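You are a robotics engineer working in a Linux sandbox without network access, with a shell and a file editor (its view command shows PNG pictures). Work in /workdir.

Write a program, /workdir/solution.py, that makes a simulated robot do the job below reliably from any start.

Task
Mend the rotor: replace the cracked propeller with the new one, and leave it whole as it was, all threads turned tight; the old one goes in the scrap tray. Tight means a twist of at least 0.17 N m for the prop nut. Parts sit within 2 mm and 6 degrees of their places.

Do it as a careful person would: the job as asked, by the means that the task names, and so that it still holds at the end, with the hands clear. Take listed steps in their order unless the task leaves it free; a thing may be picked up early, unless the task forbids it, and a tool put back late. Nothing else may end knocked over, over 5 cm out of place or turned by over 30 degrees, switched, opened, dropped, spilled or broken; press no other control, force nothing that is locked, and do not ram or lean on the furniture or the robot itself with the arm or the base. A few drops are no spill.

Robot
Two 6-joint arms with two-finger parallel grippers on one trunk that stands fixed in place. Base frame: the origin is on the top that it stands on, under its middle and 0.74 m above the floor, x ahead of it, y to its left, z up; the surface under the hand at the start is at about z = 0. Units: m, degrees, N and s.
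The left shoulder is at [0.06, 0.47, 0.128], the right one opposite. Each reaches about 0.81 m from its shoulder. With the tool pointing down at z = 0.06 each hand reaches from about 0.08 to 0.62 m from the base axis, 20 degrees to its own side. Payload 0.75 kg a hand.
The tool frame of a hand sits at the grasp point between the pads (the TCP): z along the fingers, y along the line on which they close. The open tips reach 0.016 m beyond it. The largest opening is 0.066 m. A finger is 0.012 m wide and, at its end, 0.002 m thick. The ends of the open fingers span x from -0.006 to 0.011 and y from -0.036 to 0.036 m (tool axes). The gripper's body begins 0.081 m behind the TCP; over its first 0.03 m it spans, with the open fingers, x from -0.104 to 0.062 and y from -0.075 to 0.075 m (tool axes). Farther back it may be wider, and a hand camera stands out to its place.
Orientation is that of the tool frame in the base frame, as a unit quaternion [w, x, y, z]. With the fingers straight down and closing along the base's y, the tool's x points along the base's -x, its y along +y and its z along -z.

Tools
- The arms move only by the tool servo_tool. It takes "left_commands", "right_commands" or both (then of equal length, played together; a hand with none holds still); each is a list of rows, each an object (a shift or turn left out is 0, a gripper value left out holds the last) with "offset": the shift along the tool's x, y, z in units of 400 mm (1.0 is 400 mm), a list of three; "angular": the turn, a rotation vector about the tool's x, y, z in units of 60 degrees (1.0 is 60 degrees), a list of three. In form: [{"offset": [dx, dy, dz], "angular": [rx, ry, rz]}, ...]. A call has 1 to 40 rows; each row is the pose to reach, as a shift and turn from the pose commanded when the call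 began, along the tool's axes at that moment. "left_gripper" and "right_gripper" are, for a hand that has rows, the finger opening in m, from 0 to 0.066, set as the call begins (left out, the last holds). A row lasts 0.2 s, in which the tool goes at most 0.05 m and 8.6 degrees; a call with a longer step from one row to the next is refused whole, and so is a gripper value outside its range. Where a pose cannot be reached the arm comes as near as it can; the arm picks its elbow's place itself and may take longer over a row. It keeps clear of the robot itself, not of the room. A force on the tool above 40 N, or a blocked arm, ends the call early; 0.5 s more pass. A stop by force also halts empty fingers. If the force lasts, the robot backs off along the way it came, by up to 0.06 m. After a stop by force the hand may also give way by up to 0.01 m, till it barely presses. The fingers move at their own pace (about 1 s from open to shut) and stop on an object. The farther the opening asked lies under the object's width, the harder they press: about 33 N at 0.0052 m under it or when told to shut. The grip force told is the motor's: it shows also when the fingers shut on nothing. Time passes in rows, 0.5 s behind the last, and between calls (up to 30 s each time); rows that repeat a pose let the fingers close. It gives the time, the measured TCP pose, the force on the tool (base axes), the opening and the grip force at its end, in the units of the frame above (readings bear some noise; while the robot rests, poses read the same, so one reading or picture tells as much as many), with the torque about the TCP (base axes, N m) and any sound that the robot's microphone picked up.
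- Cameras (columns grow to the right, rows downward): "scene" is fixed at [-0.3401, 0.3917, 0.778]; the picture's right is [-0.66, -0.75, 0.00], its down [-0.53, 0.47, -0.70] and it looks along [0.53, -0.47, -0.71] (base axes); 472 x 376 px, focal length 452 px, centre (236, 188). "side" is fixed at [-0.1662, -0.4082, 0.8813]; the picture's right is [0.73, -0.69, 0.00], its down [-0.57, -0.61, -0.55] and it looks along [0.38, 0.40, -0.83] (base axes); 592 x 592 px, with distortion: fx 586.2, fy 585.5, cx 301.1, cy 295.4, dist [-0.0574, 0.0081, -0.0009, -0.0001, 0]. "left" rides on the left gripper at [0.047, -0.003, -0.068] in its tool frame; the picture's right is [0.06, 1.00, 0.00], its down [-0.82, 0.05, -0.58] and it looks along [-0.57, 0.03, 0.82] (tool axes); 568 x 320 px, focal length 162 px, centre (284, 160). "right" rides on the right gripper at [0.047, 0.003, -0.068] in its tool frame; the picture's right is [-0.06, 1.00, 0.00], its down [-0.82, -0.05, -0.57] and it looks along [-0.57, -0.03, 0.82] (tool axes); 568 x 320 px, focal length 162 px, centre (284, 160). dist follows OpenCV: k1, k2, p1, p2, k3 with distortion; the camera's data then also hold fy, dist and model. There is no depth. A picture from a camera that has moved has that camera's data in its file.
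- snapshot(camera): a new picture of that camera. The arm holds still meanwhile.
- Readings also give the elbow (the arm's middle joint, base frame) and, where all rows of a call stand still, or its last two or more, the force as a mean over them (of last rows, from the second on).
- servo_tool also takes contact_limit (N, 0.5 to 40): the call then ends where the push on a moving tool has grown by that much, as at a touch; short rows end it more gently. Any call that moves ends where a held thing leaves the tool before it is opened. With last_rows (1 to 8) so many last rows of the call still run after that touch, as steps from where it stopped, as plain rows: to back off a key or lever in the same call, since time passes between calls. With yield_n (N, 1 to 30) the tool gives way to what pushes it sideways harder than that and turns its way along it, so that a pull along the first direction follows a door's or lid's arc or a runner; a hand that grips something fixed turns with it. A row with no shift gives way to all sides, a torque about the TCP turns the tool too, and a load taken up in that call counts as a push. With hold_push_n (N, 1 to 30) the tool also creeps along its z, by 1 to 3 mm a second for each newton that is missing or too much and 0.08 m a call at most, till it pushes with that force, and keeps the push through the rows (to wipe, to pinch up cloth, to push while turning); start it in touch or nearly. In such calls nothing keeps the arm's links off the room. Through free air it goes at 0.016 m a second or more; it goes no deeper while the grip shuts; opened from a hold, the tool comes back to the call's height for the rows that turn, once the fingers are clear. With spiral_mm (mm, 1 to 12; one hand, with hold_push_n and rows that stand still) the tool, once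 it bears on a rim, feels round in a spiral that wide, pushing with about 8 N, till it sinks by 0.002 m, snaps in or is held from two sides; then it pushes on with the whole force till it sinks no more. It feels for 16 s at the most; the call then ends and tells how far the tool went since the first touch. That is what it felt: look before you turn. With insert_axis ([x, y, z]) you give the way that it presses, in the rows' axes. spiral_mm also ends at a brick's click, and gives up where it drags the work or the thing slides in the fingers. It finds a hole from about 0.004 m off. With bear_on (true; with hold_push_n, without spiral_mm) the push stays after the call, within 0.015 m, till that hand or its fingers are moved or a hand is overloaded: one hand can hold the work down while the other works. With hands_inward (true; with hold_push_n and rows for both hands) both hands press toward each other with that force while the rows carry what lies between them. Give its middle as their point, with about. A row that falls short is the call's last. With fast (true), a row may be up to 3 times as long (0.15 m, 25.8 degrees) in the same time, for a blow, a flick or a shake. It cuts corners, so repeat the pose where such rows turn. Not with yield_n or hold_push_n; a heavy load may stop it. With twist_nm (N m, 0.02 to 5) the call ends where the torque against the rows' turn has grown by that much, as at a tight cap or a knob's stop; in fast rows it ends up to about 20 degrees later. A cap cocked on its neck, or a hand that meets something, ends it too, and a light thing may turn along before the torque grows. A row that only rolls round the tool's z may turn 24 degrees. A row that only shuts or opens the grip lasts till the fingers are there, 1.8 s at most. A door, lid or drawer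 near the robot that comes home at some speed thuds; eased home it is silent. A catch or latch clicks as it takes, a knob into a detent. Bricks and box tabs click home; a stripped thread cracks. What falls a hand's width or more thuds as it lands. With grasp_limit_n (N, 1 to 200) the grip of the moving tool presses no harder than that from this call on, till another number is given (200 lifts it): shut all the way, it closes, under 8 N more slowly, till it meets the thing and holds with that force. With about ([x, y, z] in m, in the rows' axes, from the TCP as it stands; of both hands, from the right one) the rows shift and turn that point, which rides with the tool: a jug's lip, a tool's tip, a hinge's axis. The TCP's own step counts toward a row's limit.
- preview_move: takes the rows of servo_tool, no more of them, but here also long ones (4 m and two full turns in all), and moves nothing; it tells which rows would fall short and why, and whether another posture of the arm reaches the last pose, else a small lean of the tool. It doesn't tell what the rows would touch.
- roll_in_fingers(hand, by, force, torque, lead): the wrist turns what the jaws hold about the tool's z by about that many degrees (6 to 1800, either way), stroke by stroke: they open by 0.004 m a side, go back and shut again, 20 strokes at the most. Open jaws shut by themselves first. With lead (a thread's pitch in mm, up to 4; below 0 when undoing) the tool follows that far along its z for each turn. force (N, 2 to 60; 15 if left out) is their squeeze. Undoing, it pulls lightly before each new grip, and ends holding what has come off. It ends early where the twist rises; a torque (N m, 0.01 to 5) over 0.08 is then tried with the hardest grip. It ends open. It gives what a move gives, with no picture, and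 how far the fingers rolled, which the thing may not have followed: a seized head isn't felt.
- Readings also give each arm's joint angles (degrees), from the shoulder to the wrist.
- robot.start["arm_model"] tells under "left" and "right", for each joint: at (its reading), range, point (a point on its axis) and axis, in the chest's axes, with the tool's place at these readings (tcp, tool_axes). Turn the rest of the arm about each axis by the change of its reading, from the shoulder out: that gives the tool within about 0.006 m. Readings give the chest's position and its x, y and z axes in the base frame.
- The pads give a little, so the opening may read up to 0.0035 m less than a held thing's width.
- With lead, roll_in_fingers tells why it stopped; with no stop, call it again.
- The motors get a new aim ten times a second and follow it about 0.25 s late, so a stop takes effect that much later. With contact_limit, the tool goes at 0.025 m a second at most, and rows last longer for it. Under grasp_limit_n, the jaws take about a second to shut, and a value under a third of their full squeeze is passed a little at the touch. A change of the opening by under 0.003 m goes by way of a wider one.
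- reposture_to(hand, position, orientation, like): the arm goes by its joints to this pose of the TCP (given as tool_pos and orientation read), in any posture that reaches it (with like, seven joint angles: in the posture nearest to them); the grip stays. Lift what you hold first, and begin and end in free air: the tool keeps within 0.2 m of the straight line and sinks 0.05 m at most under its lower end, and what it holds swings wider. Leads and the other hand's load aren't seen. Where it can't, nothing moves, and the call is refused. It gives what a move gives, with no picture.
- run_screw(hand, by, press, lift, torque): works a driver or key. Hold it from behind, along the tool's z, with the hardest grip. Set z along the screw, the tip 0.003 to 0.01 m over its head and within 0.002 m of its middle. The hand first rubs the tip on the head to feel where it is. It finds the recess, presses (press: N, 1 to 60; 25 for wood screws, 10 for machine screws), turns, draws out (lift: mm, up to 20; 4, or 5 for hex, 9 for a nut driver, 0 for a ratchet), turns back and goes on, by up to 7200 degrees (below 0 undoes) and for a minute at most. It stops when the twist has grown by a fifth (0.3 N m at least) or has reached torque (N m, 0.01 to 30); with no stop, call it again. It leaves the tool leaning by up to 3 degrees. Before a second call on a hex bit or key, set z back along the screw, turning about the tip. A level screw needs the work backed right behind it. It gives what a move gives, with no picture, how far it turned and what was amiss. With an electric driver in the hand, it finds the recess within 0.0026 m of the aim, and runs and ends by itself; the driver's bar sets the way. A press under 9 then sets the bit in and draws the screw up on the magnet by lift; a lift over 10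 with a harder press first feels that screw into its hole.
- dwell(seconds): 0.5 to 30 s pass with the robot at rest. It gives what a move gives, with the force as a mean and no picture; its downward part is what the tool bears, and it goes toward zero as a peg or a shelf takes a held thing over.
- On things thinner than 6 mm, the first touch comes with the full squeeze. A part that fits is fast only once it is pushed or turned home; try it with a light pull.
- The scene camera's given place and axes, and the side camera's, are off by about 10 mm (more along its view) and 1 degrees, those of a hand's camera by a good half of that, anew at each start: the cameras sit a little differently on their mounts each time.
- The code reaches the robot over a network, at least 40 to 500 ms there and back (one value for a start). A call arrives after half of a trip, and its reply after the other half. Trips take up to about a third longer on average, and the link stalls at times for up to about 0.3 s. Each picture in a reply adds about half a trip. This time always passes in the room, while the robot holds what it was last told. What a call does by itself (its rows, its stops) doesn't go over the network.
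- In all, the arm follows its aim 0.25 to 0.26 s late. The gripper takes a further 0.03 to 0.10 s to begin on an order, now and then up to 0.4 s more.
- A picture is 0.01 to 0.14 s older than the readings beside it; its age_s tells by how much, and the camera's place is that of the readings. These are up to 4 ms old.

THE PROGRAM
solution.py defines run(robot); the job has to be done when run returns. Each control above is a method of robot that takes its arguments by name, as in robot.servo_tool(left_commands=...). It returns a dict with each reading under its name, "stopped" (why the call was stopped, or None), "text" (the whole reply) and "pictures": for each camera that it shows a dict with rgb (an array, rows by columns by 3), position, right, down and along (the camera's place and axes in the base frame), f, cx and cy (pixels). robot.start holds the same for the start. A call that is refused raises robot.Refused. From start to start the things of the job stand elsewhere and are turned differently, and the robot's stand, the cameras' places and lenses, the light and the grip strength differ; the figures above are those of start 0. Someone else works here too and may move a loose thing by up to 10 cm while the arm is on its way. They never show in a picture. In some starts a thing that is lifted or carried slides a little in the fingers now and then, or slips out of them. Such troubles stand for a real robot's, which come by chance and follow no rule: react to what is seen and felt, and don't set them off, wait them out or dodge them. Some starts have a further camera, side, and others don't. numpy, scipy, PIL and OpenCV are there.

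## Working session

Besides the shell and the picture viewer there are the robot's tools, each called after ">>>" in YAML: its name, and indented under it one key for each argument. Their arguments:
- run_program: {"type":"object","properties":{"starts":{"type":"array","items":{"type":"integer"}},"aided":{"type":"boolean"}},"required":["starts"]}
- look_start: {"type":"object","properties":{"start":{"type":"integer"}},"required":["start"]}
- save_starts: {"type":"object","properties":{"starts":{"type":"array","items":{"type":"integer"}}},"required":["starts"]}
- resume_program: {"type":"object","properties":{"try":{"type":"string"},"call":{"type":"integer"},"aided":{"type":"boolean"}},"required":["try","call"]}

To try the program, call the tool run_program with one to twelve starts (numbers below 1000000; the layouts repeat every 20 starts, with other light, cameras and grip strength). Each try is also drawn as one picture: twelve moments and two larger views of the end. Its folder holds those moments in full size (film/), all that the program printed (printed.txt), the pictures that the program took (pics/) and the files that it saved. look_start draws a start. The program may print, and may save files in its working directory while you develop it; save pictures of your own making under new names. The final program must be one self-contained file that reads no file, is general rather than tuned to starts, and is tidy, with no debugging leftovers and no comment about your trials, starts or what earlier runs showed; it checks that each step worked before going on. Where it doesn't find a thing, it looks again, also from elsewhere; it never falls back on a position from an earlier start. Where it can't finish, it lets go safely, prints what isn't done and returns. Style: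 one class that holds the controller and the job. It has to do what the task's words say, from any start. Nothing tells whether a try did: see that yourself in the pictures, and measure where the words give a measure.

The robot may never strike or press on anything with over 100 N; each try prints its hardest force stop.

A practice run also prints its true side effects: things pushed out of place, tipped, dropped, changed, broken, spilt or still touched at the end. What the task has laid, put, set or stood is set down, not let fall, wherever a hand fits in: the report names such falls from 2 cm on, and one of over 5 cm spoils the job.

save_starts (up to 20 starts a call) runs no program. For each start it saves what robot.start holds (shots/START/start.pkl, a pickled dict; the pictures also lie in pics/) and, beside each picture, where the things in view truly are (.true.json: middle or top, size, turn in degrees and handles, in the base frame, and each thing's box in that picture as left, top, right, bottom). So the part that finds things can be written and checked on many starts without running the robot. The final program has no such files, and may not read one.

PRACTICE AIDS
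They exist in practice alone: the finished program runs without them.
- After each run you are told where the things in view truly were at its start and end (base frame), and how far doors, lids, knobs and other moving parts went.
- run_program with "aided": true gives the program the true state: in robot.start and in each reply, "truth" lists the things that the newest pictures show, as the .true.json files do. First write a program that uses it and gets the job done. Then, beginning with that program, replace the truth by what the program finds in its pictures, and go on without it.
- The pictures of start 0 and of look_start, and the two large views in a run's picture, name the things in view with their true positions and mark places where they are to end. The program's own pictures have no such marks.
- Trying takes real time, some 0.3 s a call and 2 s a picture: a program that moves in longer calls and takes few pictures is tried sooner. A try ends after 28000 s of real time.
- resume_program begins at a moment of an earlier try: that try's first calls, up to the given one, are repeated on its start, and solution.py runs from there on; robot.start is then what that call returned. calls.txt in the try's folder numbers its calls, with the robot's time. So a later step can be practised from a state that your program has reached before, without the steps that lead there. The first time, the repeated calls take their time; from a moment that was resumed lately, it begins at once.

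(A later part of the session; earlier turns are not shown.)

>>> run_program:
  starts: [900,901,902,903,904,905,906,907,908,909]
  aided: false

```text
start 900: the program ran to its end; ended at 553 s after 363 calls; force stops 0; side effects: none; picture: runs/056_start900/film.png
truly, at the start (base frame, m): new propeller middle [0.142, -0.246, 0.007], turned -161.0 degrees; prop washer middle [0.2, 0.01, 0.13], turned -90.0 degrees; prop nut middle [0.2, 0.01, 0.144], turned -90.0 degrees; cracked propeller middle [0.2, 0.01, 0.119], turned -90.0 degrees; scrap tray top [0.255, 0.26, 0.004], turned -90.0 degrees; leaflet middle [0.494, -0.093, 0.133], turned -84.0 degrees; peg board middle [0.23, -0.23, 0.008], turned -90.0 degrees; scrap tray middle [0.255, 0.26, 0.014], turned -90.0 degrees
truly, at the end (base frame, m): new propeller middle [0.2, 0.01, 0.119], turned -90.0 degrees; prop washer middle [0.2, 0.01, 0.13], turned 164.0 degrees; prop nut middle [0.2, 0.01, 0.144], turned 122.0 degrees; cracked propeller middle [0.258, 0.258, 0.011], turned -1.0 degrees; scrap tray top [0.255, 0.26, 0.004], turned -90.0 degrees; scrap tray middle [0.255, 0.26, 0.014], turned -90.0 degrees; peg board middle [0.23, -0.23, 0.008], turned -90.0 degrees; leaflet middle [0.494, -0.093, 0.133], turned -84.0 degrees

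start 901: the program ran to its end; ended at 504 s after 359 calls; force stops 0; side effects: none; picture: runs/056_start901/film.png
truly, at the start (base frame, m): new propeller middle [0.215, -0.311, 0.012], turned -57.0 degrees; prop washer middle [0.25, 0.01, 0.13], turned -90.0 degrees; prop nut middle [0.25, 0.01, 0.144], turned -90.0 degrees; cracked propeller middle [0.25, 0.01, 0.119], turned -90.0 degrees; scrap tray top [0.305, 0.26, 0.004], turned -90.0 degrees; leaflet middle [0.516, -0.077, 0.133], turned -93.0 degrees; peg board middle [0.254, -0.269, 0.008], turned -65.0 degrees; scrap tray middle [0.305, 0.26, 0.014], turned -90.0 degrees
truly, at the end (base frame, m): new propeller middle [0.25, 0.01, 0.119], turned -90.0 degrees; prop washer middle [0.25, 0.01, 0.13], turned -107.0 degrees; prop nut middle [0.25, 0.01, 0.144], turned 142.0 degrees; cracked propeller middle [0.303, 0.256, 0.011], turned 0.0 degrees; scrap tray top [0.305, 0.26, 0.004], turned -90.0 degrees; peg board middle [0.254, -0.269, 0.008], turned -64.0 degrees; scrap tray middle [0.305, 0.26, 0.014], turned -90.0 degrees

start 902: the program ran to its end; ended at 645 s after 364 calls; force stops 0; side effects: none; picture: runs/056_start902/film.png
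truly, at the start (base frame, m): new propeller middle [0.12, -0.27, 0.007], turned 61.0 degrees; prop washer middle [0.3, -0.04, 0.13], turned -90.0 degrees; prop nut middle [0.3, -0.04, 0.144], turned -90.0 degrees; cracked propeller middle [0.3, -0.04, 0.119], turned -90.0 degrees; scrap tray top [0.355, 0.21, 0.004], turned -90.0 degrees; peg board middle [0.192, -0.231, 0.008], turned -66.0 degrees; scrap tray middle [0.355, 0.21, 0.014], turned -90.0 degrees; leaflet middle [0.567, -0.2, 0.133], turned -77.0 degrees
truly, at the end (base frame, m): new propeller middle [0.3, -0.04, 0.119], turned 91.0 degrees; prop washer middle [0.3, -0.04, 0.13], turned -90.0 degrees; prop nut middle [0.3, -0.04, 0.144], turned 139.0 degrees; cracked propeller middle [0.356, 0.208, 0.011], turned 0.0 degrees; scrap tray top [0.355, 0.21, 0.004], turned -90.0 degrees; peg board middle [0.192, -0.231, 0.008], turned -66.0 degrees; scrap tray middle [0.355, 0.21, 0.014], turned -90.0 degrees; leaflet middle [0.567, -0.2, 0.133], turned -77.0 degrees

start 903: the program ran to its end; ended at 608 s after 420 calls; force stops 0; side effects: none; picture: runs/056_start903/film.png
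truly, at the start (base frame, m): new propeller middle [0.229, -0.357, 0.013], turned 68.0 degrees; prop washer middle [0.2, 0.01, 0.13], turned -90.0 degrees; prop nut middle [0.2, 0.01, 0.144], turned -90.0 degrees; cracked propeller middle [0.2, 0.01, 0.119], turned -90.0 degrees; scrap tray top [0.255, 0.26, 0.004], turned -90.0 degrees; leaflet middle [0.534, -0.101, 0.133], turned -90.0 degrees; peg board middle [0.173, -0.288, 0.008], turned -82.0 degrees; scrap tray middle [0.255, 0.26, 0.014], turned -90.0 degrees
truly, at the end (base frame, m): new propeller middle [0.2, 0.01, 0.119], turned 90.0 degrees; prop washer middle [0.2, 0.01, 0.13], turned -108.0 degrees; prop nut middle [0.2, 0.01, 0.144], turned 35.0 degrees; cracked propeller middle [0.25, 0.256, 0.011], turned -2.0 degrees; scrap tray top [0.255, 0.26, 0.004], turned -90.0 degrees; scrap tray middle [0.255, 0.26, 0.014], turned -90.0 degrees; peg board middle [0.173, -0.288, 0.008], turned -82.0 degrees

start 904: the program ran to its end; ended at 560 s after 377 calls; force stops 0; side effects: none; picture: runs/056_start904/film.png
truly, at the start (base frame, m): new propeller middle [0.253, -0.274, 0.012], turned -136.0 degrees; prop washer middle [0.3, 0.06, 0.13], turned -90.0 degrees; prop nut middle [0.3, 0.06, 0.144], turned -90.0 degrees; cracked propeller middle [0.3, 0.06, 0.119], turned -90.0 degrees; scrap tray top [0.355, 0.31, 0.004], turned -90.0 degrees; scrap tray middle [0.355, 0.31, 0.014], turned -90.0 degrees; peg board middle [0.311, -0.202, 0.008], turned -107.0 degrees; leaflet middle [0.661, 0.139, 0.133], turned -91.0 degrees
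truly, at the end (base frame, m): new propeller middle [0.3, 0.06, 0.119], turned -90.0 degrees; prop washer middle [0.3, 0.06, 0.13], turned -89.0 degrees; prop nut middle [0.3, 0.06, 0.144], turned 125.0 degrees; cracked propeller middle [0.356, 0.307, 0.011], turned -1.0 degrees; scrap tray top [0.355, 0.31, 0.004], turned -90.0 degrees; scrap tray middle [0.355, 0.31, 0.014], turned -90.0 degrees; peg board middle [0.314, -0.204, 0.008], turned -106.0 degrees

start 905: the program ran to its end; ended at 562 s after 382 calls; force stops 0; side effects: none; picture: runs/056_start905/film.png
truly, at the start (base frame, m): new propeller middle [0.312, -0.189, 0.007], turned -53.0 degrees; prop washer middle [0.2, -0.04, 0.13], turned -90.0 degrees; prop nut middle [0.2, -0.04, 0.144], turned -90.0 degrees; cracked propeller middle [0.2, -0.04, 0.119], turned -90.0 degrees; scrap tray top [0.255, 0.21, 0.004], turned -90.0 degrees; scrap tray middle [0.255, 0.21, 0.014], turned -90.0 degrees; peg board middle [0.23, -0.28, 0.008], turned -90.0 degrees; leaflet middle [0.523, -0.225, 0.133], turned -90.0 degrees
truly, at the end (base frame, m): new propeller middle [0.2, -0.04, 0.119], turned -91.0 degrees; prop washer middle [0.2, -0.04, 0.13], turned -98.0 degrees; prop nut middle [0.2, -0.04, 0.144], turned 136.0 degrees; cracked propeller middle [0.256, 0.206, 0.011], turned 0.0 degrees; scrap tray top [0.255, 0.21, 0.004], turned -90.0 degrees; peg board middle [0.23, -0.28, 0.008], turned -90.0 degrees; scrap tray middle [0.255, 0.21, 0.014], turned -90.0 degrees; leaflet middle [0.523, -0.225, 0.133], turned -90.0 degrees

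start 906: the program ran to its end; ended at 643 s after 378 calls; force stops 0; side effects: none; picture: runs/056_start906/film.png
truly, at the start (base frame, m): new propeller middle [0.228, -0.335, 0.013], turned 33.0 degrees; prop washer middle [0.25, 0.01, 0.13], turned -90.0 degrees; prop nut middle [0.25, 0.01, 0.144], turned -90.0 degrees; cracked propeller middle [0.25, 0.01, 0.119], turned -90.0 degrees; scrap tray top [0.305, 0.26, 0.004], turned -90.0 degrees; scrap tray middle [0.305, 0.26, 0.014], turned -90.0 degrees; peg board middle [0.169, -0.296, 0.008], turned -66.0 degrees; leaflet middle [0.586, -0.087, 0.133], turned -91.0 degrees
truly, at the end (base frame, m): new propeller middle [0.25, 0.01, 0.119], turned 89.0 degrees; prop washer middle [0.25, 0.01, 0.13], turned -109.0 degrees; prop nut middle [0.25, 0.01, 0.144], turned 141.0 degrees; cracked propeller middle [0.306, 0.263, 0.011], turned 0.0 degrees; scrap tray top [0.306, 0.265, 0.004], turned -90.0 degrees; peg board middle [0.167, -0.294, 0.008], turned -66.0 degrees; scrap tray middle [0.306, 0.265, 0.014], turned -90.0 degrees

start 907: the program ran to its end; ended at 701 s after 382 calls; force stops 0; side effects: none; picture: runs/056_start907/film.png
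truly, at the start (base frame, m): new propeller middle [0.158, -0.248, 0.013], turned -64.0 degrees; prop washer middle [0.2, -0.04, 0.13], turned -90.0 degrees; prop nut middle [0.2, -0.04, 0.144], turned -90.0 degrees; cracked propeller middle [0.2, -0.04, 0.119], turned -90.0 degrees; scrap tray top [0.255, 0.21, 0.004], turned -90.0 degrees; leaflet middle [0.467, -0.16, 0.133], turned -95.0 degrees; scrap tray middle [0.255, 0.21, 0.014], turned -90.0 degrees; peg board middle [0.148, -0.301, 0.008], turned -106.0 degrees
truly, at the end (base frame, m): new propeller middle [0.2, -0.04, 0.119], turned -91.0 degrees; prop washer middle [0.2, -0.04, 0.13], turned -35.0 degrees; prop nut middle [0.2, -0.04, 0.144], turned 140.0 degrees; cracked propeller middle [0.26, 0.211, 0.011], turned 3.0 degrees; scrap tray top [0.255, 0.21, 0.004], turned -90.0 degrees; peg board middle [0.15, -0.301, 0.008], turned -106.0 degrees; scrap tray middle [0.255, 0.21, 0.014], turned -90.0 degrees; leaflet middle [0.467, -0.16, 0.133], turned -95.0 degrees

start 908: the program ran to its end; ended at 572 s after 355 calls; force stops 0; side effects: none; picture: runs/056_start908/film.png
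truly, at the start (base frame, m): new propeller middle [0.228, -0.301, 0.012], turned 91.0 degrees; prop washer middle [0.25, 0.01, 0.13], turned -90.0 degrees; prop nut middle [0.25, 0.01, 0.144], turned -90.0 degrees; cracked propeller middle [0.25, 0.01, 0.119], turned -90.0 degrees; scrap tray top [0.305, 0.26, 0.004], turned -90.0 degrees; peg board middle [0.231, -0.214, 0.008], turned -84.0 degrees; leaflet middle [0.511, -0.127, 0.133], turned -101.0 degrees; scrap tray middle [0.305, 0.26, 0.014], turned -90.0 degrees
truly, at the end (base frame, m): new propeller middle [0.25, 0.01, 0.119], turned 90.0 degrees; prop washer middle [0.25, 0.01, 0.13], turned -87.0 degrees; prop nut middle [0.25, 0.01, 0.144], turned 150.0 degrees; cracked propeller middle [0.306, 0.267, 0.011], turned 1.0 degrees; scrap tray top [0.305, 0.267, 0.004], turned -90.0 degrees; scrap tray middle [0.305, 0.267, 0.014], turned -90.0 degrees; peg board middle [0.236, -0.213, 0.008], turned -83.0 degrees; leaflet middle [0.511, -0.127, 0.133], turned -101.0 degrees

start 909: the program ran to its end; ended at 628 s after 370 calls; force stops 0; side effects: none; picture: runs/056_start909/film.png
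truly, at the start (base frame, m): new propeller middle [0.177, -0.235, 0.013], turned 177.0 degrees; prop washer middle [0.2, 0.01, 0.13], turned -90.0 degrees; prop nut middle [0.2, 0.01, 0.144], turned -90.0 degrees; cracked propeller middle [0.2, 0.01, 0.119], turned -90.0 degrees; scrap tray top [0.255, 0.26, 0.004], turned -90.0 degrees; leaflet middle [0.487, -0.137, 0.133], turned -89.0 degrees; scrap tray middle [0.255, 0.26, 0.014], turned -90.0 degrees; peg board middle [0.154, -0.162, 0.008], turned -72.0 degrees
truly, at the end (base frame, m): new propeller middle [0.2, 0.01, 0.119], turned -90.0 degrees; prop washer middle [0.2, 0.01, 0.13], turned -104.0 degrees; prop nut middle [0.2, 0.01, 0.144], turned 148.0 degrees; cracked propeller middle [0.247, 0.256, 0.011], turned -2.0 degrees; scrap tray top [0.255, 0.26, 0.004], turned -90.0 degrees; scrap tray middle [0.255, 0.26, 0.014], turned -90.0 degrees; peg board middle [0.154, -0.168, 0.008], turned -72.0 degrees; leaflet middle [0.487, -0.137, 0.133], turned -89.0 degrees
```

>>> run_program:
  starts: [910,911,912,913,914,915,916,917,918,919]
  aided: false

```text
start 910: the program ran to its end; ended at 558 s after 363 calls; force stops 0; side effects: none; picture: runs/057_start910/film.png
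truly, at the start (base frame, m): new propeller middle [0.233, -0.239, 0.013], turned -176.0 degrees; prop washer middle [0.3, -0.04, 0.13], turned -90.0 degrees; prop nut middle [0.3, -0.04, 0.144], turned -90.0 degrees; cracked propeller middle [0.3, -0.04, 0.119], turned -90.0 degrees; scrap tray top [0.355, 0.21, 0.004], turned -90.0 degrees; peg board middle [0.279, -0.205, 0.008], turned -95.0 degrees; scrap tray middle [0.355, 0.21, 0.014], turned -90.0 degrees; leaflet middle [0.586, -0.113, 0.133], turned -79.0 degrees
truly, at the end (base frame, m): new propeller middle [0.3, -0.04, 0.119], turned -90.0 degrees; prop washer middle [0.3, -0.04, 0.13], turned -88.0 degrees; prop nut middle [0.3, -0.04, 0.144], turned 142.0 degrees; cracked propeller middle [0.357, 0.226, 0.011], turned 1.0 degrees; scrap tray top [0.354, 0.218, 0.004], turned -90.0 degrees; scrap tray middle [0.354, 0.218, 0.014], turned -90.0 degrees; peg board middle [0.278, -0.201, 0.008], turned -96.0 degrees

start 911: the program ran to its end; ended at 573 s after 370 calls; force stops 0; side effects: none; picture: runs/057_start911/film.png
truly, at the start (base frame, m): new propeller middle [0.148, -0.304, 0.007], turned 148.0 degrees; prop washer middle [0.25, 0.01, 0.13], turned -90.0 degrees; prop nut middle [0.25, 0.01, 0.144], turned -90.0 degrees; cracked propeller middle [0.25, 0.01, 0.119], turned -90.0 degrees; scrap tray top [0.305, 0.26, 0.004], turned -90.0 degrees; peg board middle [0.28, -0.23, 0.008], turned -90.0 degrees; leaflet middle [0.514, -0.09, 0.133], turned -101.0 degrees; scrap tray middle [0.305, 0.26, 0.014], turned -90.0 degrees
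truly, at the end (base frame, m): new propeller middle [0.25, 0.01, 0.119], turned -90.0 degrees; prop washer middle [0.25, 0.01, 0.13], turned -96.0 degrees; prop nut middle [0.25, 0.01, 0.144], turned 136.0 degrees; cracked propeller middle [0.306, 0.261, 0.011], turned -1.0 degrees; scrap tray top [0.305, 0.26, 0.004], turned -90.0 degrees; scrap tray middle [0.305, 0.26, 0.014], turned -90.0 degrees; peg board middle [0.28, -0.23, 0.008], turned -90.0 degrees

start 912: the program ran to its end; ended at 485 s after 346 calls; force stops 0; side effects: none; picture: runs/057_start912/film.png
truly, at the start (base frame, m): new propeller middle [0.312, -0.254, 0.013], turned -180.0 degrees; prop washer middle [0.3, -0.04, 0.13], turned -90.0 degrees; prop nut middle [0.3, -0.04, 0.144], turned -90.0 degrees; cracked propeller middle [0.3, -0.04, 0.119], turned -90.0 degrees; scrap tray top [0.355, 0.21, 0.004], turned -90.0 degrees; scrap tray middle [0.355, 0.21, 0.014], turned -90.0 degrees; peg board middle [0.316, -0.329, 0.008], turned -74.0 degrees; leaflet middle [0.639, -0.159, 0.133], turned -95.0 degrees
truly, at the end (base frame, m): new propeller middle [0.3, -0.04, 0.119], turned -90.0 degrees; prop washer middle [0.3, -0.04, 0.13], turned -83.0 degrees; prop nut middle [0.3, -0.04, 0.144], turned 151.0 degrees; cracked propeller middle [0.361, 0.211, 0.011], turned -1.0 degrees; scrap tray top [0.355, 0.217, 0.004], turned -90.0 degrees; peg board middle [0.316, -0.325, 0.008], turned -75.0 degrees; scrap tray middle [0.355, 0.217, 0.014], turned -90.0 degrees

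start 913: the program ran to its end; ended at 507 s after 370 calls; force stops 0; side effects: none; picture: runs/057_start913/film.png
truly, at the start (base frame, m): new propeller middle [0.195, -0.284, 0.007], turned -97.0 degrees; prop washer middle [0.3, 0.06, 0.13], turned -90.0 degrees; prop nut middle [0.3, 0.06, 0.144], turned -90.0 degrees; cracked propeller middle [0.3, 0.06, 0.119], turned -90.0 degrees; scrap tray top [0.355, 0.31, 0.004], turned -90.0 degrees; peg board middle [0.33, -0.18, 0.008], turned -90.0 degrees; scrap tray middle [0.355, 0.31, 0.014], turned -90.0 degrees; leaflet middle [0.572, -0.137, 0.133], turned -111.0 degrees
truly, at the end (base frame, m): new propeller middle [0.3, 0.06, 0.119], turned -89.0 degrees; prop washer middle [0.3, 0.06, 0.13], turned -90.0 degrees; prop nut middle [0.3, 0.06, 0.144], turned 158.0 degrees; cracked propeller middle [0.351, 0.308, 0.011], turned 1.0 degrees; scrap tray top [0.355, 0.31, 0.004], turned -90.0 degrees; scrap tray middle [0.355, 0.31, 0.014], turned -90.0 degrees; peg board middle [0.33, -0.18, 0.008], turned -90.0 degrees

start 914: the program ran to its end; ended at 507 s after 357 calls; force stops 0; side effects: none; picture: runs/057_start914/film.png
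truly, at the start (base frame, m): new propeller middle [0.323, -0.377, 0.007], turned -4.0 degrees; prop washer middle [0.25, 0.01, 0.13], turned -90.0 degrees; prop nut middle [0.25, 0.01, 0.144], turned -90.0 degrees; cracked propeller middle [0.25, 0.01, 0.119], turned -90.0 degrees; scrap tray top [0.305, 0.26, 0.004], turned -90.0 degrees; peg board middle [0.28, -0.23, 0.008], turned -90.0 degrees; scrap tray middle [0.305, 0.26, 0.014], turned -90.0 degrees; leaflet middle [0.607, -0.018, 0.133], turned -88.0 degrees
truly, at the end (base frame, m): new propeller middle [0.25, 0.01, 0.119], turned 90.0 degrees; prop washer middle [0.25, 0.01, 0.13], turned -83.0 degrees; prop nut middle [0.25, 0.01, 0.144], turned 150.0 degrees; cracked propeller middle [0.304, 0.259, 0.011], turned -1.0 degrees; scrap tray top [0.305, 0.26, 0.004], turned -90.0 degrees; scrap tray middle [0.305, 0.26, 0.014], turned -90.0 degrees; peg board middle [0.28, -0.23, 0.008], turned -90.0 degrees

start 915: the program ran to its end; ended at 598 s after 382 calls; force stops 0; side effects: none; picture: runs/057_start915/film.png
truly, at the start (base frame, m): new propeller middle [0.221, -0.252, 0.013], turned 136.0 degrees; prop washer middle [0.15, 0.01, 0.13], turned -90.0 degrees; prop nut middle [0.15, 0.01, 0.144], turned -90.0 degrees; cracked propeller middle [0.15, 0.01, 0.119], turned -90.0 degrees; scrap tray top [0.205, 0.26, 0.004], turned -90.0 degrees; leaflet middle [0.471, -0.135, 0.133], turned -87.0 degrees; peg board middle [0.201, -0.186, 0.008], turned -95.0 degrees; scrap tray middle [0.205, 0.26, 0.014], turned -90.0 degrees
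truly, at the end (base frame, m): new propeller middle [0.15, 0.01, 0.119], turned 90.0 degrees; prop washer middle [0.15, 0.01, 0.13], turned 178.0 degrees; prop nut middle [0.15, 0.01, 0.144], turned 153.0 degrees; cracked propeller middle [0.201, 0.256, 0.011], turned -2.0 degrees; scrap tray top [0.205, 0.26, 0.004], turned -90.0 degrees; scrap tray middle [0.205, 0.26, 0.014], turned -90.0 degrees; peg board middle [0.204, -0.181, 0.008], turned -94.0 degrees; leaflet middle [0.471, -0.135, 0.133], turned -87.0 degrees

start 916: the program ran to its end; ended at 574 s after 371 calls; force stops 0; side effects: none; picture: runs/057_start916/film.png
truly, at the start (base frame, m): new propeller middle [0.245, -0.204, 0.01], turned 114.0 degrees; prop washer middle [0.15, 0.01, 0.13], turned -90.0 degrees; prop nut middle [0.15, 0.01, 0.144], turned -90.0 degrees; cracked propeller middle [0.15, 0.01, 0.119], turned -90.0 degrees; scrap tray top [0.205, 0.26, 0.004], turned -90.0 degrees; leaflet middle [0.462, -0.12, 0.133], turned -93.0 degrees; scrap tray middle [0.205, 0.26, 0.014], turned -90.0 degrees; peg board middle [0.18, -0.23, 0.008], turned -90.0 degrees
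truly, at the end (base frame, m): new propeller middle [0.15, 0.01, 0.119], turned 90.0 degrees; prop washer middle [0.15, 0.01, 0.13], turned -108.0 degrees; prop nut middle [0.15, 0.01, 0.144], turned 155.0 degrees; cracked propeller middle [0.204, 0.261, 0.011], turned 2.0 degrees; scrap tray top [0.205, 0.26, 0.004], turned -90.0 degrees; scrap tray middle [0.205, 0.26, 0.014], turned -90.0 degrees; peg board middle [0.18, -0.23, 0.008], turned -90.0 degrees; leaflet middle [0.462, -0.12, 0.133], turned -93.0 degrees

start 917: the program ran to its end; ended at 138 s after 112 calls; force stops 0; side effects: none; picture: runs/057_start917/film.png
truly, at the start (base frame, m): new propeller middle [0.243, -0.265, 0.011], turned 62.0 degrees; prop washer middle [0.1, -0.09, 0.13], turned -90.0 degrees; prop nut middle [0.1, -0.09, 0.144], turned -90.0 degrees; cracked propeller middle [0.1, -0.09, 0.119], turned -90.0 degrees; scrap tray top [0.155, 0.16, 0.004], turned -90.0 degrees; peg board middle [0.173, -0.322, 0.008], turned -103.0 degrees; leaflet middle [0.451, -0.138, 0.133], turned -94.0 degrees
truly, at the end (base frame, m): new propeller middle [0.243, -0.265, 0.011], turned 62.0 degrees; prop washer middle [0.1, -0.09, 0.13], turned -103.0 degrees; prop nut middle [0.1, -0.09, 0.144], turned -90.0 degrees; cracked propeller middle [0.1, -0.09, 0.119], turned -90.0 degrees; scrap tray top [0.155, 0.16, 0.004], turned -90.0 degrees; peg board middle [0.173, -0.322, 0.008], turned -103.0 degrees; scrap tray middle [0.155, 0.16, 0.014], turned -90.0 degrees; leaflet middle [0.451, -0.138, 0.133], turned -94.0 degrees
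Stopped, as the fingers do not close on the prop nut. Not done: take off the prop nut; take off the prop washer; put the cracked propeller in the scrap tray; fit the new propeller; fit the prop washer; fit and tighten the prop nut.

start 918: the program ran to its end; ended at 588 s after 365 calls; force stops 0; side effects: none; picture: runs/057_start918/film.png
truly, at the start (base frame, m): new propeller middle [0.134, -0.208, 0.013], turned 56.0 degrees; prop washer middle [0.15, 0.01, 0.13], turned -90.0 degrees; prop nut middle [0.15, 0.01, 0.144], turned -90.0 degrees; cracked propeller middle [0.15, 0.01, 0.119], turned -90.0 degrees; scrap tray top [0.205, 0.26, 0.004], turned -90.0 degrees; leaflet middle [0.465, -0.056, 0.133], turned -83.0 degrees; scrap tray middle [0.205, 0.26, 0.014], turned -90.0 degrees; peg board middle [0.117, -0.241, 0.008], turned -83.0 degrees
truly, at the end (base frame, m): new propeller middle [0.15, 0.01, 0.119], turned 88.0 degrees; prop washer middle [0.15, 0.01, 0.13], turned 172.0 degrees; prop nut middle [0.15, 0.01, 0.144], turned 136.0 degrees; cracked propeller middle [0.207, 0.255, 0.011], turned -1.0 degrees; scrap tray top [0.205, 0.26, 0.004], turned -90.0 degrees; scrap tray middle [0.205, 0.26, 0.014], turned -90.0 degrees; peg board middle [0.122, -0.246, 0.008], turned -83.0 degrees

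start 919: the program ran to its end; ended at 519 s after 368 calls; force stops 0; side effects: none; picture: runs/057_start919/film.png
truly, at the start (base frame, m): new propeller middle [0.0, -0.274, 0.007], turned 79.0 degrees; prop washer middle [0.15, 0.01, 0.13], turned -90.0 degrees; prop nut middle [0.15, 0.01, 0.144], turned -90.0 degrees; cracked propeller middle [0.15, 0.01, 0.119], turned -90.0 degrees; scrap tray top [0.205, 0.26, 0.004], turned -90.0 degrees; leaflet middle [0.406, -0.159, 0.133], turned -98.0 degrees; peg board middle [0.18, -0.23, 0.008], turned -90.0 degrees; scrap tray middle [0.205, 0.26, 0.014], turned -90.0 degrees
truly, at the end (base frame, m): new propeller middle [0.15, 0.01, 0.119], turned 90.0 degrees; prop washer middle [0.15, 0.01, 0.13], turned -106.0 degrees; prop nut middle [0.15, 0.01, 0.144], turned 126.0 degrees; cracked propeller middle [0.206, 0.259, 0.011], turned 0.0 degrees; scrap tray top [0.205, 0.26, 0.004], turned -90.0 degrees; scrap tray middle [0.205, 0.26, 0.014], turned -90.0 degrees; peg board middle [0.18, -0.23, 0.008], turned -90.0 degrees; leaflet middle [0.406, -0.159, 0.133], turned -98.0 degrees
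```

```bash
cd /workdir && wc -c runs/056_*/printed.txt runs/057_*/printed.txt
```

```text
  0 runs/056_start900/printed.txt
  0 runs/056_start901/printed.txt
  0 runs/056_start902/printed.txt
  0 runs/056_start903/printed.txt
  0 runs/056_start904/printed.txt
  0 runs/056_start905/printed.txt
  0 runs/056_start906/printed.txt
  0 runs/056_start907/printed.txt
  0 runs/056_start908/printed.txt
  0 runs/056_start909/printed.txt
  0 runs/057_start910/printed.txt
  0 runs/057_start911/printed.txt
  0 runs/057_start912/printed.txt
  0 runs/057_start913/printed.txt
  0 runs/057_start914/printed.txt
  0 runs/057_start915/printed.txt
  0 runs/057_start916/printed.txt
232 runs/057_start917/printed.txt
  0 runs/057_start918/printed.txt
  0 runs/057_start919/printed.txt
232 total
```

View /workdir/runs/057_start917/film.png

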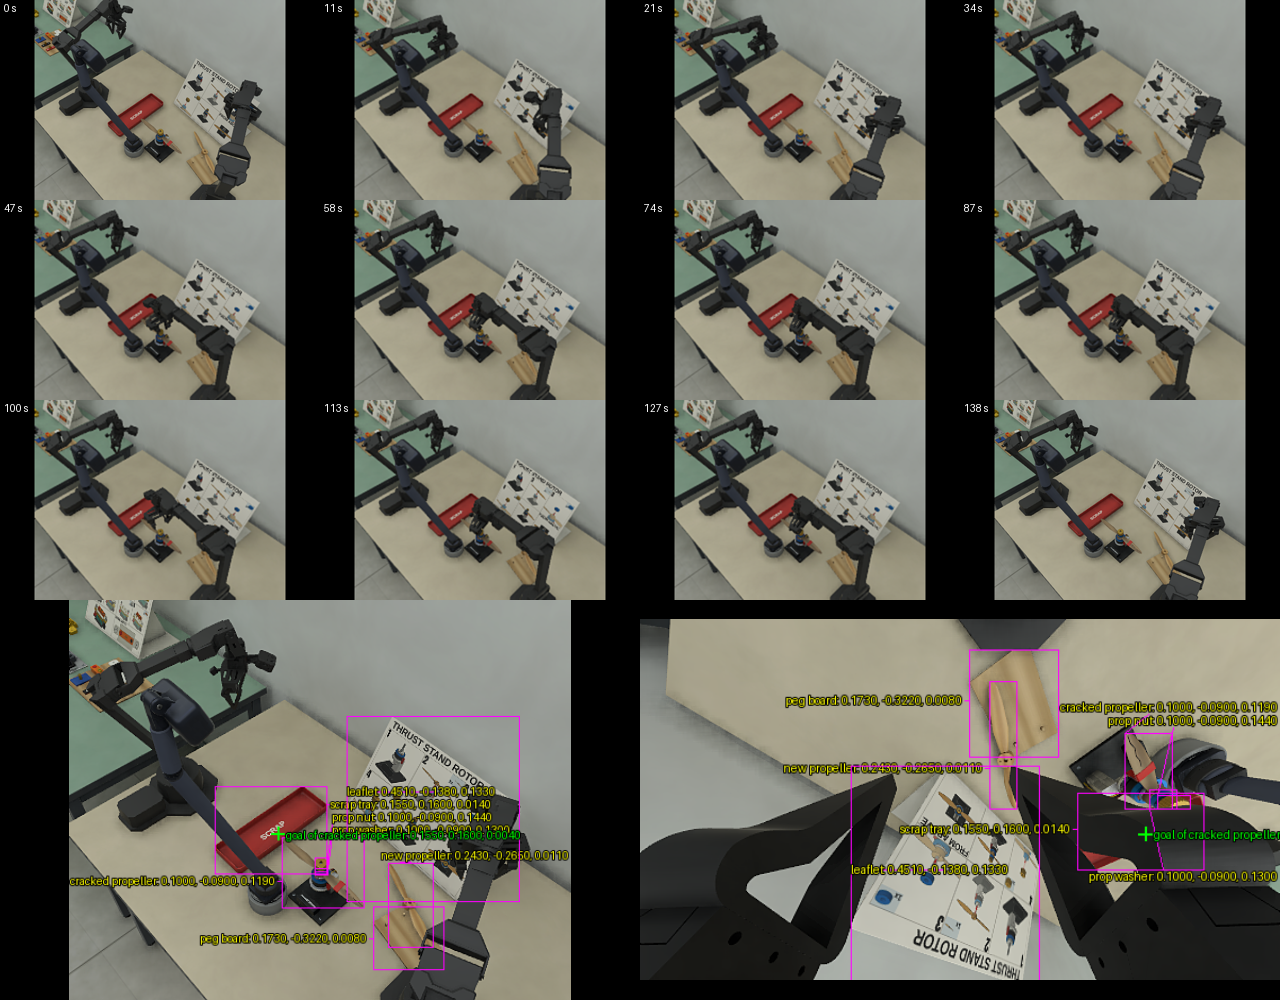

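```bash
cd /workdir && ls runs/057_start917 runs/057_start917/pics && cut -c1-260 runs/057_start917/calls.txt | sed -n 40,115p; cat dev/calls.py; cat dev/mk.sh; cat dev/main.py dev/dbg.py
```

```text
runs/057_start917:
calls.txt
film
film.png
pics
printed.txt
solution.py

runs/057_start917/pics:
000_left.json
000_left.png
000_right.json
000_right.png
000_scene.json
000_scene.png
000_side.json
000_side.png
003_left.json
003_left.png
007_left.json
007_left.png
011_right.json
011_right.png
014_right.json
014_right.png
018_right.json
018_right.png
020_right.json
020_right.png
024_left.json
024_left.png
026_left.json
026_left.png
029_left.json
029_left.png
031_left.json
031_left.png
035_right.json
035_right.png
037_right.json
037_right.png
040_right.json
040_right.png
043_right.json
043_right.png
063_right.json
063_right.png
082_right.json
082_right.png
101_right.json
101_right.png
120_right.json
120_right.png
40 50.6 s servo_tool
41 51.4 s servo_tool
42 52.4 s servo_tool
43 53.6 s servo_tool
44 54.4 s servo_tool
45 55.2 s servo_tool
46 56.0 s servo_tool
47 56.8 s servo_tool
48 57.7 s servo_tool
49 62.3 s servo_tool
50 63.2 s servo_tool
51 64.2 s servo_tool
52 64.3 s snapshot
53 65.5 s servo_tool
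54 67.8 s servo_tool
55 68.6 s servo_tool
56 69.5 s servo_tool
57 70.3 s servo_tool
58 71.3 s servo_tool
59 72.3 s servo_tool
60 73.1 s servo_tool
61 74.0 s servo_tool
62 74.8 s servo_tool
63 75.6 s servo_tool
64 76.4 s servo_tool
65 81.1 s servo_tool
66 81.9 s servo_tool
67 82.9 s servo_tool
68 83.0 s snapshot
69 84.2 s servo_tool
70 86.6 s servo_tool
71 87.4 s servo_tool
72 88.2 s servo_tool
73 89.1 s servo_tool
74 90.6 s servo_tool
75 91.6 s servo_tool
76 92.5 s servo_tool
77 93.3 s servo_tool
78 94.1 s servo_tool
79 95.0 s servo_tool
80 95.8 s servo_tool
81 100.4 s servo_tool
82 101.2 s servo_tool
83 102.2 s servo_tool
84 102.4 s snapshot
85 104.2 s servo_tool
86 106.4 s servo_tool
87 107.2 s servo_tool
88 108.0 s servo_tool
89 108.8 s servo_tool
90 110.0 s servo_tool
91 111.0 s servo_tool
92 111.9 s servo_tool
93 112.7 s servo_tool
94 113.5 s servo_tool
95 114.3 s servo_tool
96 115.2 s servo_tool
97 119.8 s servo_tool
98 120.6 s servo_tool
99 121.6 s servo_tool
100 121.7 s snapshot
101 123.2 s servo_tool
102 125.7 s servo_tool
103 126.5 s servo_tool
104 127.3 s servo_tool
105 128.2 s servo_tool
106 129.4 s servo_tool
107 130.4 s servo_tool
108 131.2 s servo_tool
109 132.0 s servo_tool
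110 132.8 s servo_tool
111 133.8 s servo_tool
112 137.8 s servo_tool
import sys,glob
from PIL import Image,ImageDraw
d=sys.argv[1]; C=[l.split() for l in open(d+'/calls.txt')]
snaps=[int(p[0]) for p in C if p[3]=='snapshot']; pics=sorted(p for p in glob.glob(d+'/pics/*.png') if '/000_' not in p)
if len(sys.argv)==2:
    last=0; out=[]
    for n in snaps: out.append('%d@%s(+%d)'%(n,C[n-1][1].split('.')[0],n-last-1)); last=n
    print(*out[12:])
else:
    sel=[int(a) for a in sys.argv[2:]]; W=Image.new('RGB',(3*426,240*((len(sel)+2)//3)))
    for i,n in enumerate(sel):
        m=Image.open(pics[snaps.index(n)]).convert('RGB').resize((426,240)); ImageDraw.Draw(m).text((4,4),str(n),fill=(255,0,0)); W.paste(m,((i%3)*426,(i//3)*240))
    W.save('/tmp/m.png')
#!/bin/bash
cd /workdir/dev; cat "$@" > ../solution.py; python3 -m py_compile ../solution.py


def run(robot):
    job = RotorRepair(Spy(robot))
    try:
        job.run()
    except Exception:
        print(traceback.format_exc()[-200:]); print(traceback.format_exc(), file=LOG, flush=True)


import pickle, traceback
from PIL import Image
np.set_printoptions(precision=2, suppress=True, linewidth=220)
LOG = open('log.txt', 'w')
TEXT = open('text.txt', 'w')
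class Spy:
    def __init__(s, robot):
        s.r = robot; s.start = robot.start; s.Refused = robot.Refused; s.truth = {}; s.n = 0; s.take(robot.start); s.calls = 0
    def take(s, o):
        for t in o.get('truth') or []:
            if 'centre' in t: s.truth[t['name']] = t
    def __getattr__(s, k):
        def call(**a):
            o = getattr(s.r, k)(**a); s.take(o); s.calls += 1
            h = next((x[:-9] for x in a if 'commands' in x), a.get('hand'))
            lines = [l for l in (o.get('text') or '').split('\n') if not l.startswith(('left_', 'right_', 'chest', 't:', 'left joints', 'right joints', 'stops so'))]
            print(s.calls, k, {x: y for x, y in a.items() if 'commands' not in x}, o.get('t'), *([np.array(o[h + '_tool_pos']) * 1000, 'F', np.round(o[h + '_wrist_force']), 'T', np.array(o[h + '_torque']), 'w', round(o[h + '_opening'] * 1000, 1)] if h else []), lines, file=TEXT, flush=True)
            if k != 'snapshot' and lines: print('   [%d] TEXT' % s.calls, ' | '.join(lines)[:330], file=LOG, flush=True)
            elif o.get('stopped'): print('   [%d] STOP' % s.calls, o['stopped'], file=LOG, flush=True)
            return o
        return call
def note(self, *a):
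    print('[%d %.0fs]' % (self.robot.calls, self.state['t']), *[('%.2f' % x if isinstance(x, float) else x) for x in a], file=LOG, flush=True)
RotorRepair.note = note
_look = RotorRepair.look
def look(self, hand, *a):
    v = _look(self, hand, *a); self.robot.n += 1; v.name = 'v%03d' % self.robot.n
    Image.fromarray(v.image.astype(np.uint8)).save(v.name + '.png')
    parts = {p.name: dict(state=p.state, place=p.place, grip=p.grip) for p in (self.nut, self.washer, self.old, self.new)}
    pickle.dump(dict(focal=v.focal, centre=v.centre, tool=v.tool, camera=v.camera, hand=hand, opening=self.opening(hand), truth=dict(self.robot.truth), stand=dict(self.stand), parts=parts, calls=self.robot.calls), open(v.name + '.pkl', 'wb'))
    return v
RotorRepair.look = look
def true(self, item):
    t = self.robot.truth.get(item.name)
    return 'true(%d,%d,%d y%d t%d)' % (*np.rint(1000 * np.array(t['centre'])), t['yaw'], t['tilt']) if t else ''
RotorRepair.true = true
def ft(self, h): return 'F', np.round(self.state[h + '_wrist_force']), 'Tz %.2f' % self.state[h + '_torque'][2], 'w %.1f' % self.opening(h), 'j6 %.1f' % self.state[h + '_joint angles'][6]
RotorRepair.ft = ft
```

```bash
cd /workdir/dev && ./mk.sh head.py job.py dbg.py main.py && grep -n "def seize" -A24 job.py
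```

```text
546:    def seize(self, hand, item, place):
547-        """Close the fingers, which are open over a part, on it, as deep as what lies under it allows."""
548-        target = place @ inverse(item.grip)
549-        if item.state == 'loose':
550-            self.touch_down(hand, place[:3, 2], target)
551-        elif item is self.nut:
552-            self.settle(hand, pose(z=4.5) @ target, 0.9, 2.2)
553-        else:
554-            self.feel_down(hand, item, target)
555-        if not self.grip(hand, 0, grasp_limit_n=200):
556-            self.grip(hand, 0)
557-        self.note('  seized', item.name, self.miss(hand, target), *self.ft(hand))
558-        if not -3.2 < self.opening(hand) - item.width < 0.0:
559-            self.withdraw(hand, item, item.state, 25)
560-            raise RuntimeError(f'the fingers do not close on the {item.name}')
561-        item.grip, item.state = inverse(self.tool(hand)) @ place, 'held'
562-        item.grip[1, 3] -= transform(item.grip, (0, 0, item.height / 2))[1]
563-
564-    def withdraw(self, hand, item, state, height=45.0):
565-        """Let go of a part and lift the fingers clear of it."""
566-        if item.state == 'held':
567-            item.place = self.carried(hand, item)
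568-        item.state = state
569-        self.grip(hand, item.width + 16)
570-        self.rise(hand, height, 4, height / 2, 12)
```

>>> run_program:
  starts: [917]
  aided: true

```text
start 917: the program ran to its end; ended at 139 s after 112 calls; force stops 0; side effects: none; picture: runs/058_start917/film.png
truly, at the start (base frame, m): new propeller middle [0.243, -0.265, 0.011], turned 62.0 degrees; prop washer middle [0.1, -0.09, 0.13], turned -90.0 degrees; prop nut middle [0.1, -0.09, 0.144], turned -90.0 degrees; cracked propeller middle [0.1, -0.09, 0.119], turned -90.0 degrees; scrap tray top [0.155, 0.16, 0.004], turned -90.0 degrees; peg board middle [0.173, -0.322, 0.008], turned -103.0 degrees; leaflet middle [0.451, -0.138, 0.133], turned -94.0 degrees
truly, at the end (base frame, m): new propeller middle [0.243, -0.265, 0.011], turned 62.0 degrees; prop washer middle [0.1, -0.09, 0.13], turned -109.0 degrees; prop nut middle [0.1, -0.09, 0.144], turned -90.0 degrees; cracked propeller middle [0.1, -0.09, 0.119], turned -90.0 degrees; scrap tray top [0.155, 0.16, 0.004], turned -90.0 degrees; peg board middle [0.173, -0.322, 0.008], turned -103.0 degrees; scrap tray middle [0.155, 0.16, 0.014], turned -90.0 degrees; leaflet middle [0.451, -0.138, 0.133], turned -94.0 degrees
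Stopped, as the fingers do not close on the prop nut. Not done: take off the prop nut; take off the prop washer; put the cracked propeller in the scrap tray; fit the new propeller; fit the prop washer; fit and tighten the prop nut.
```

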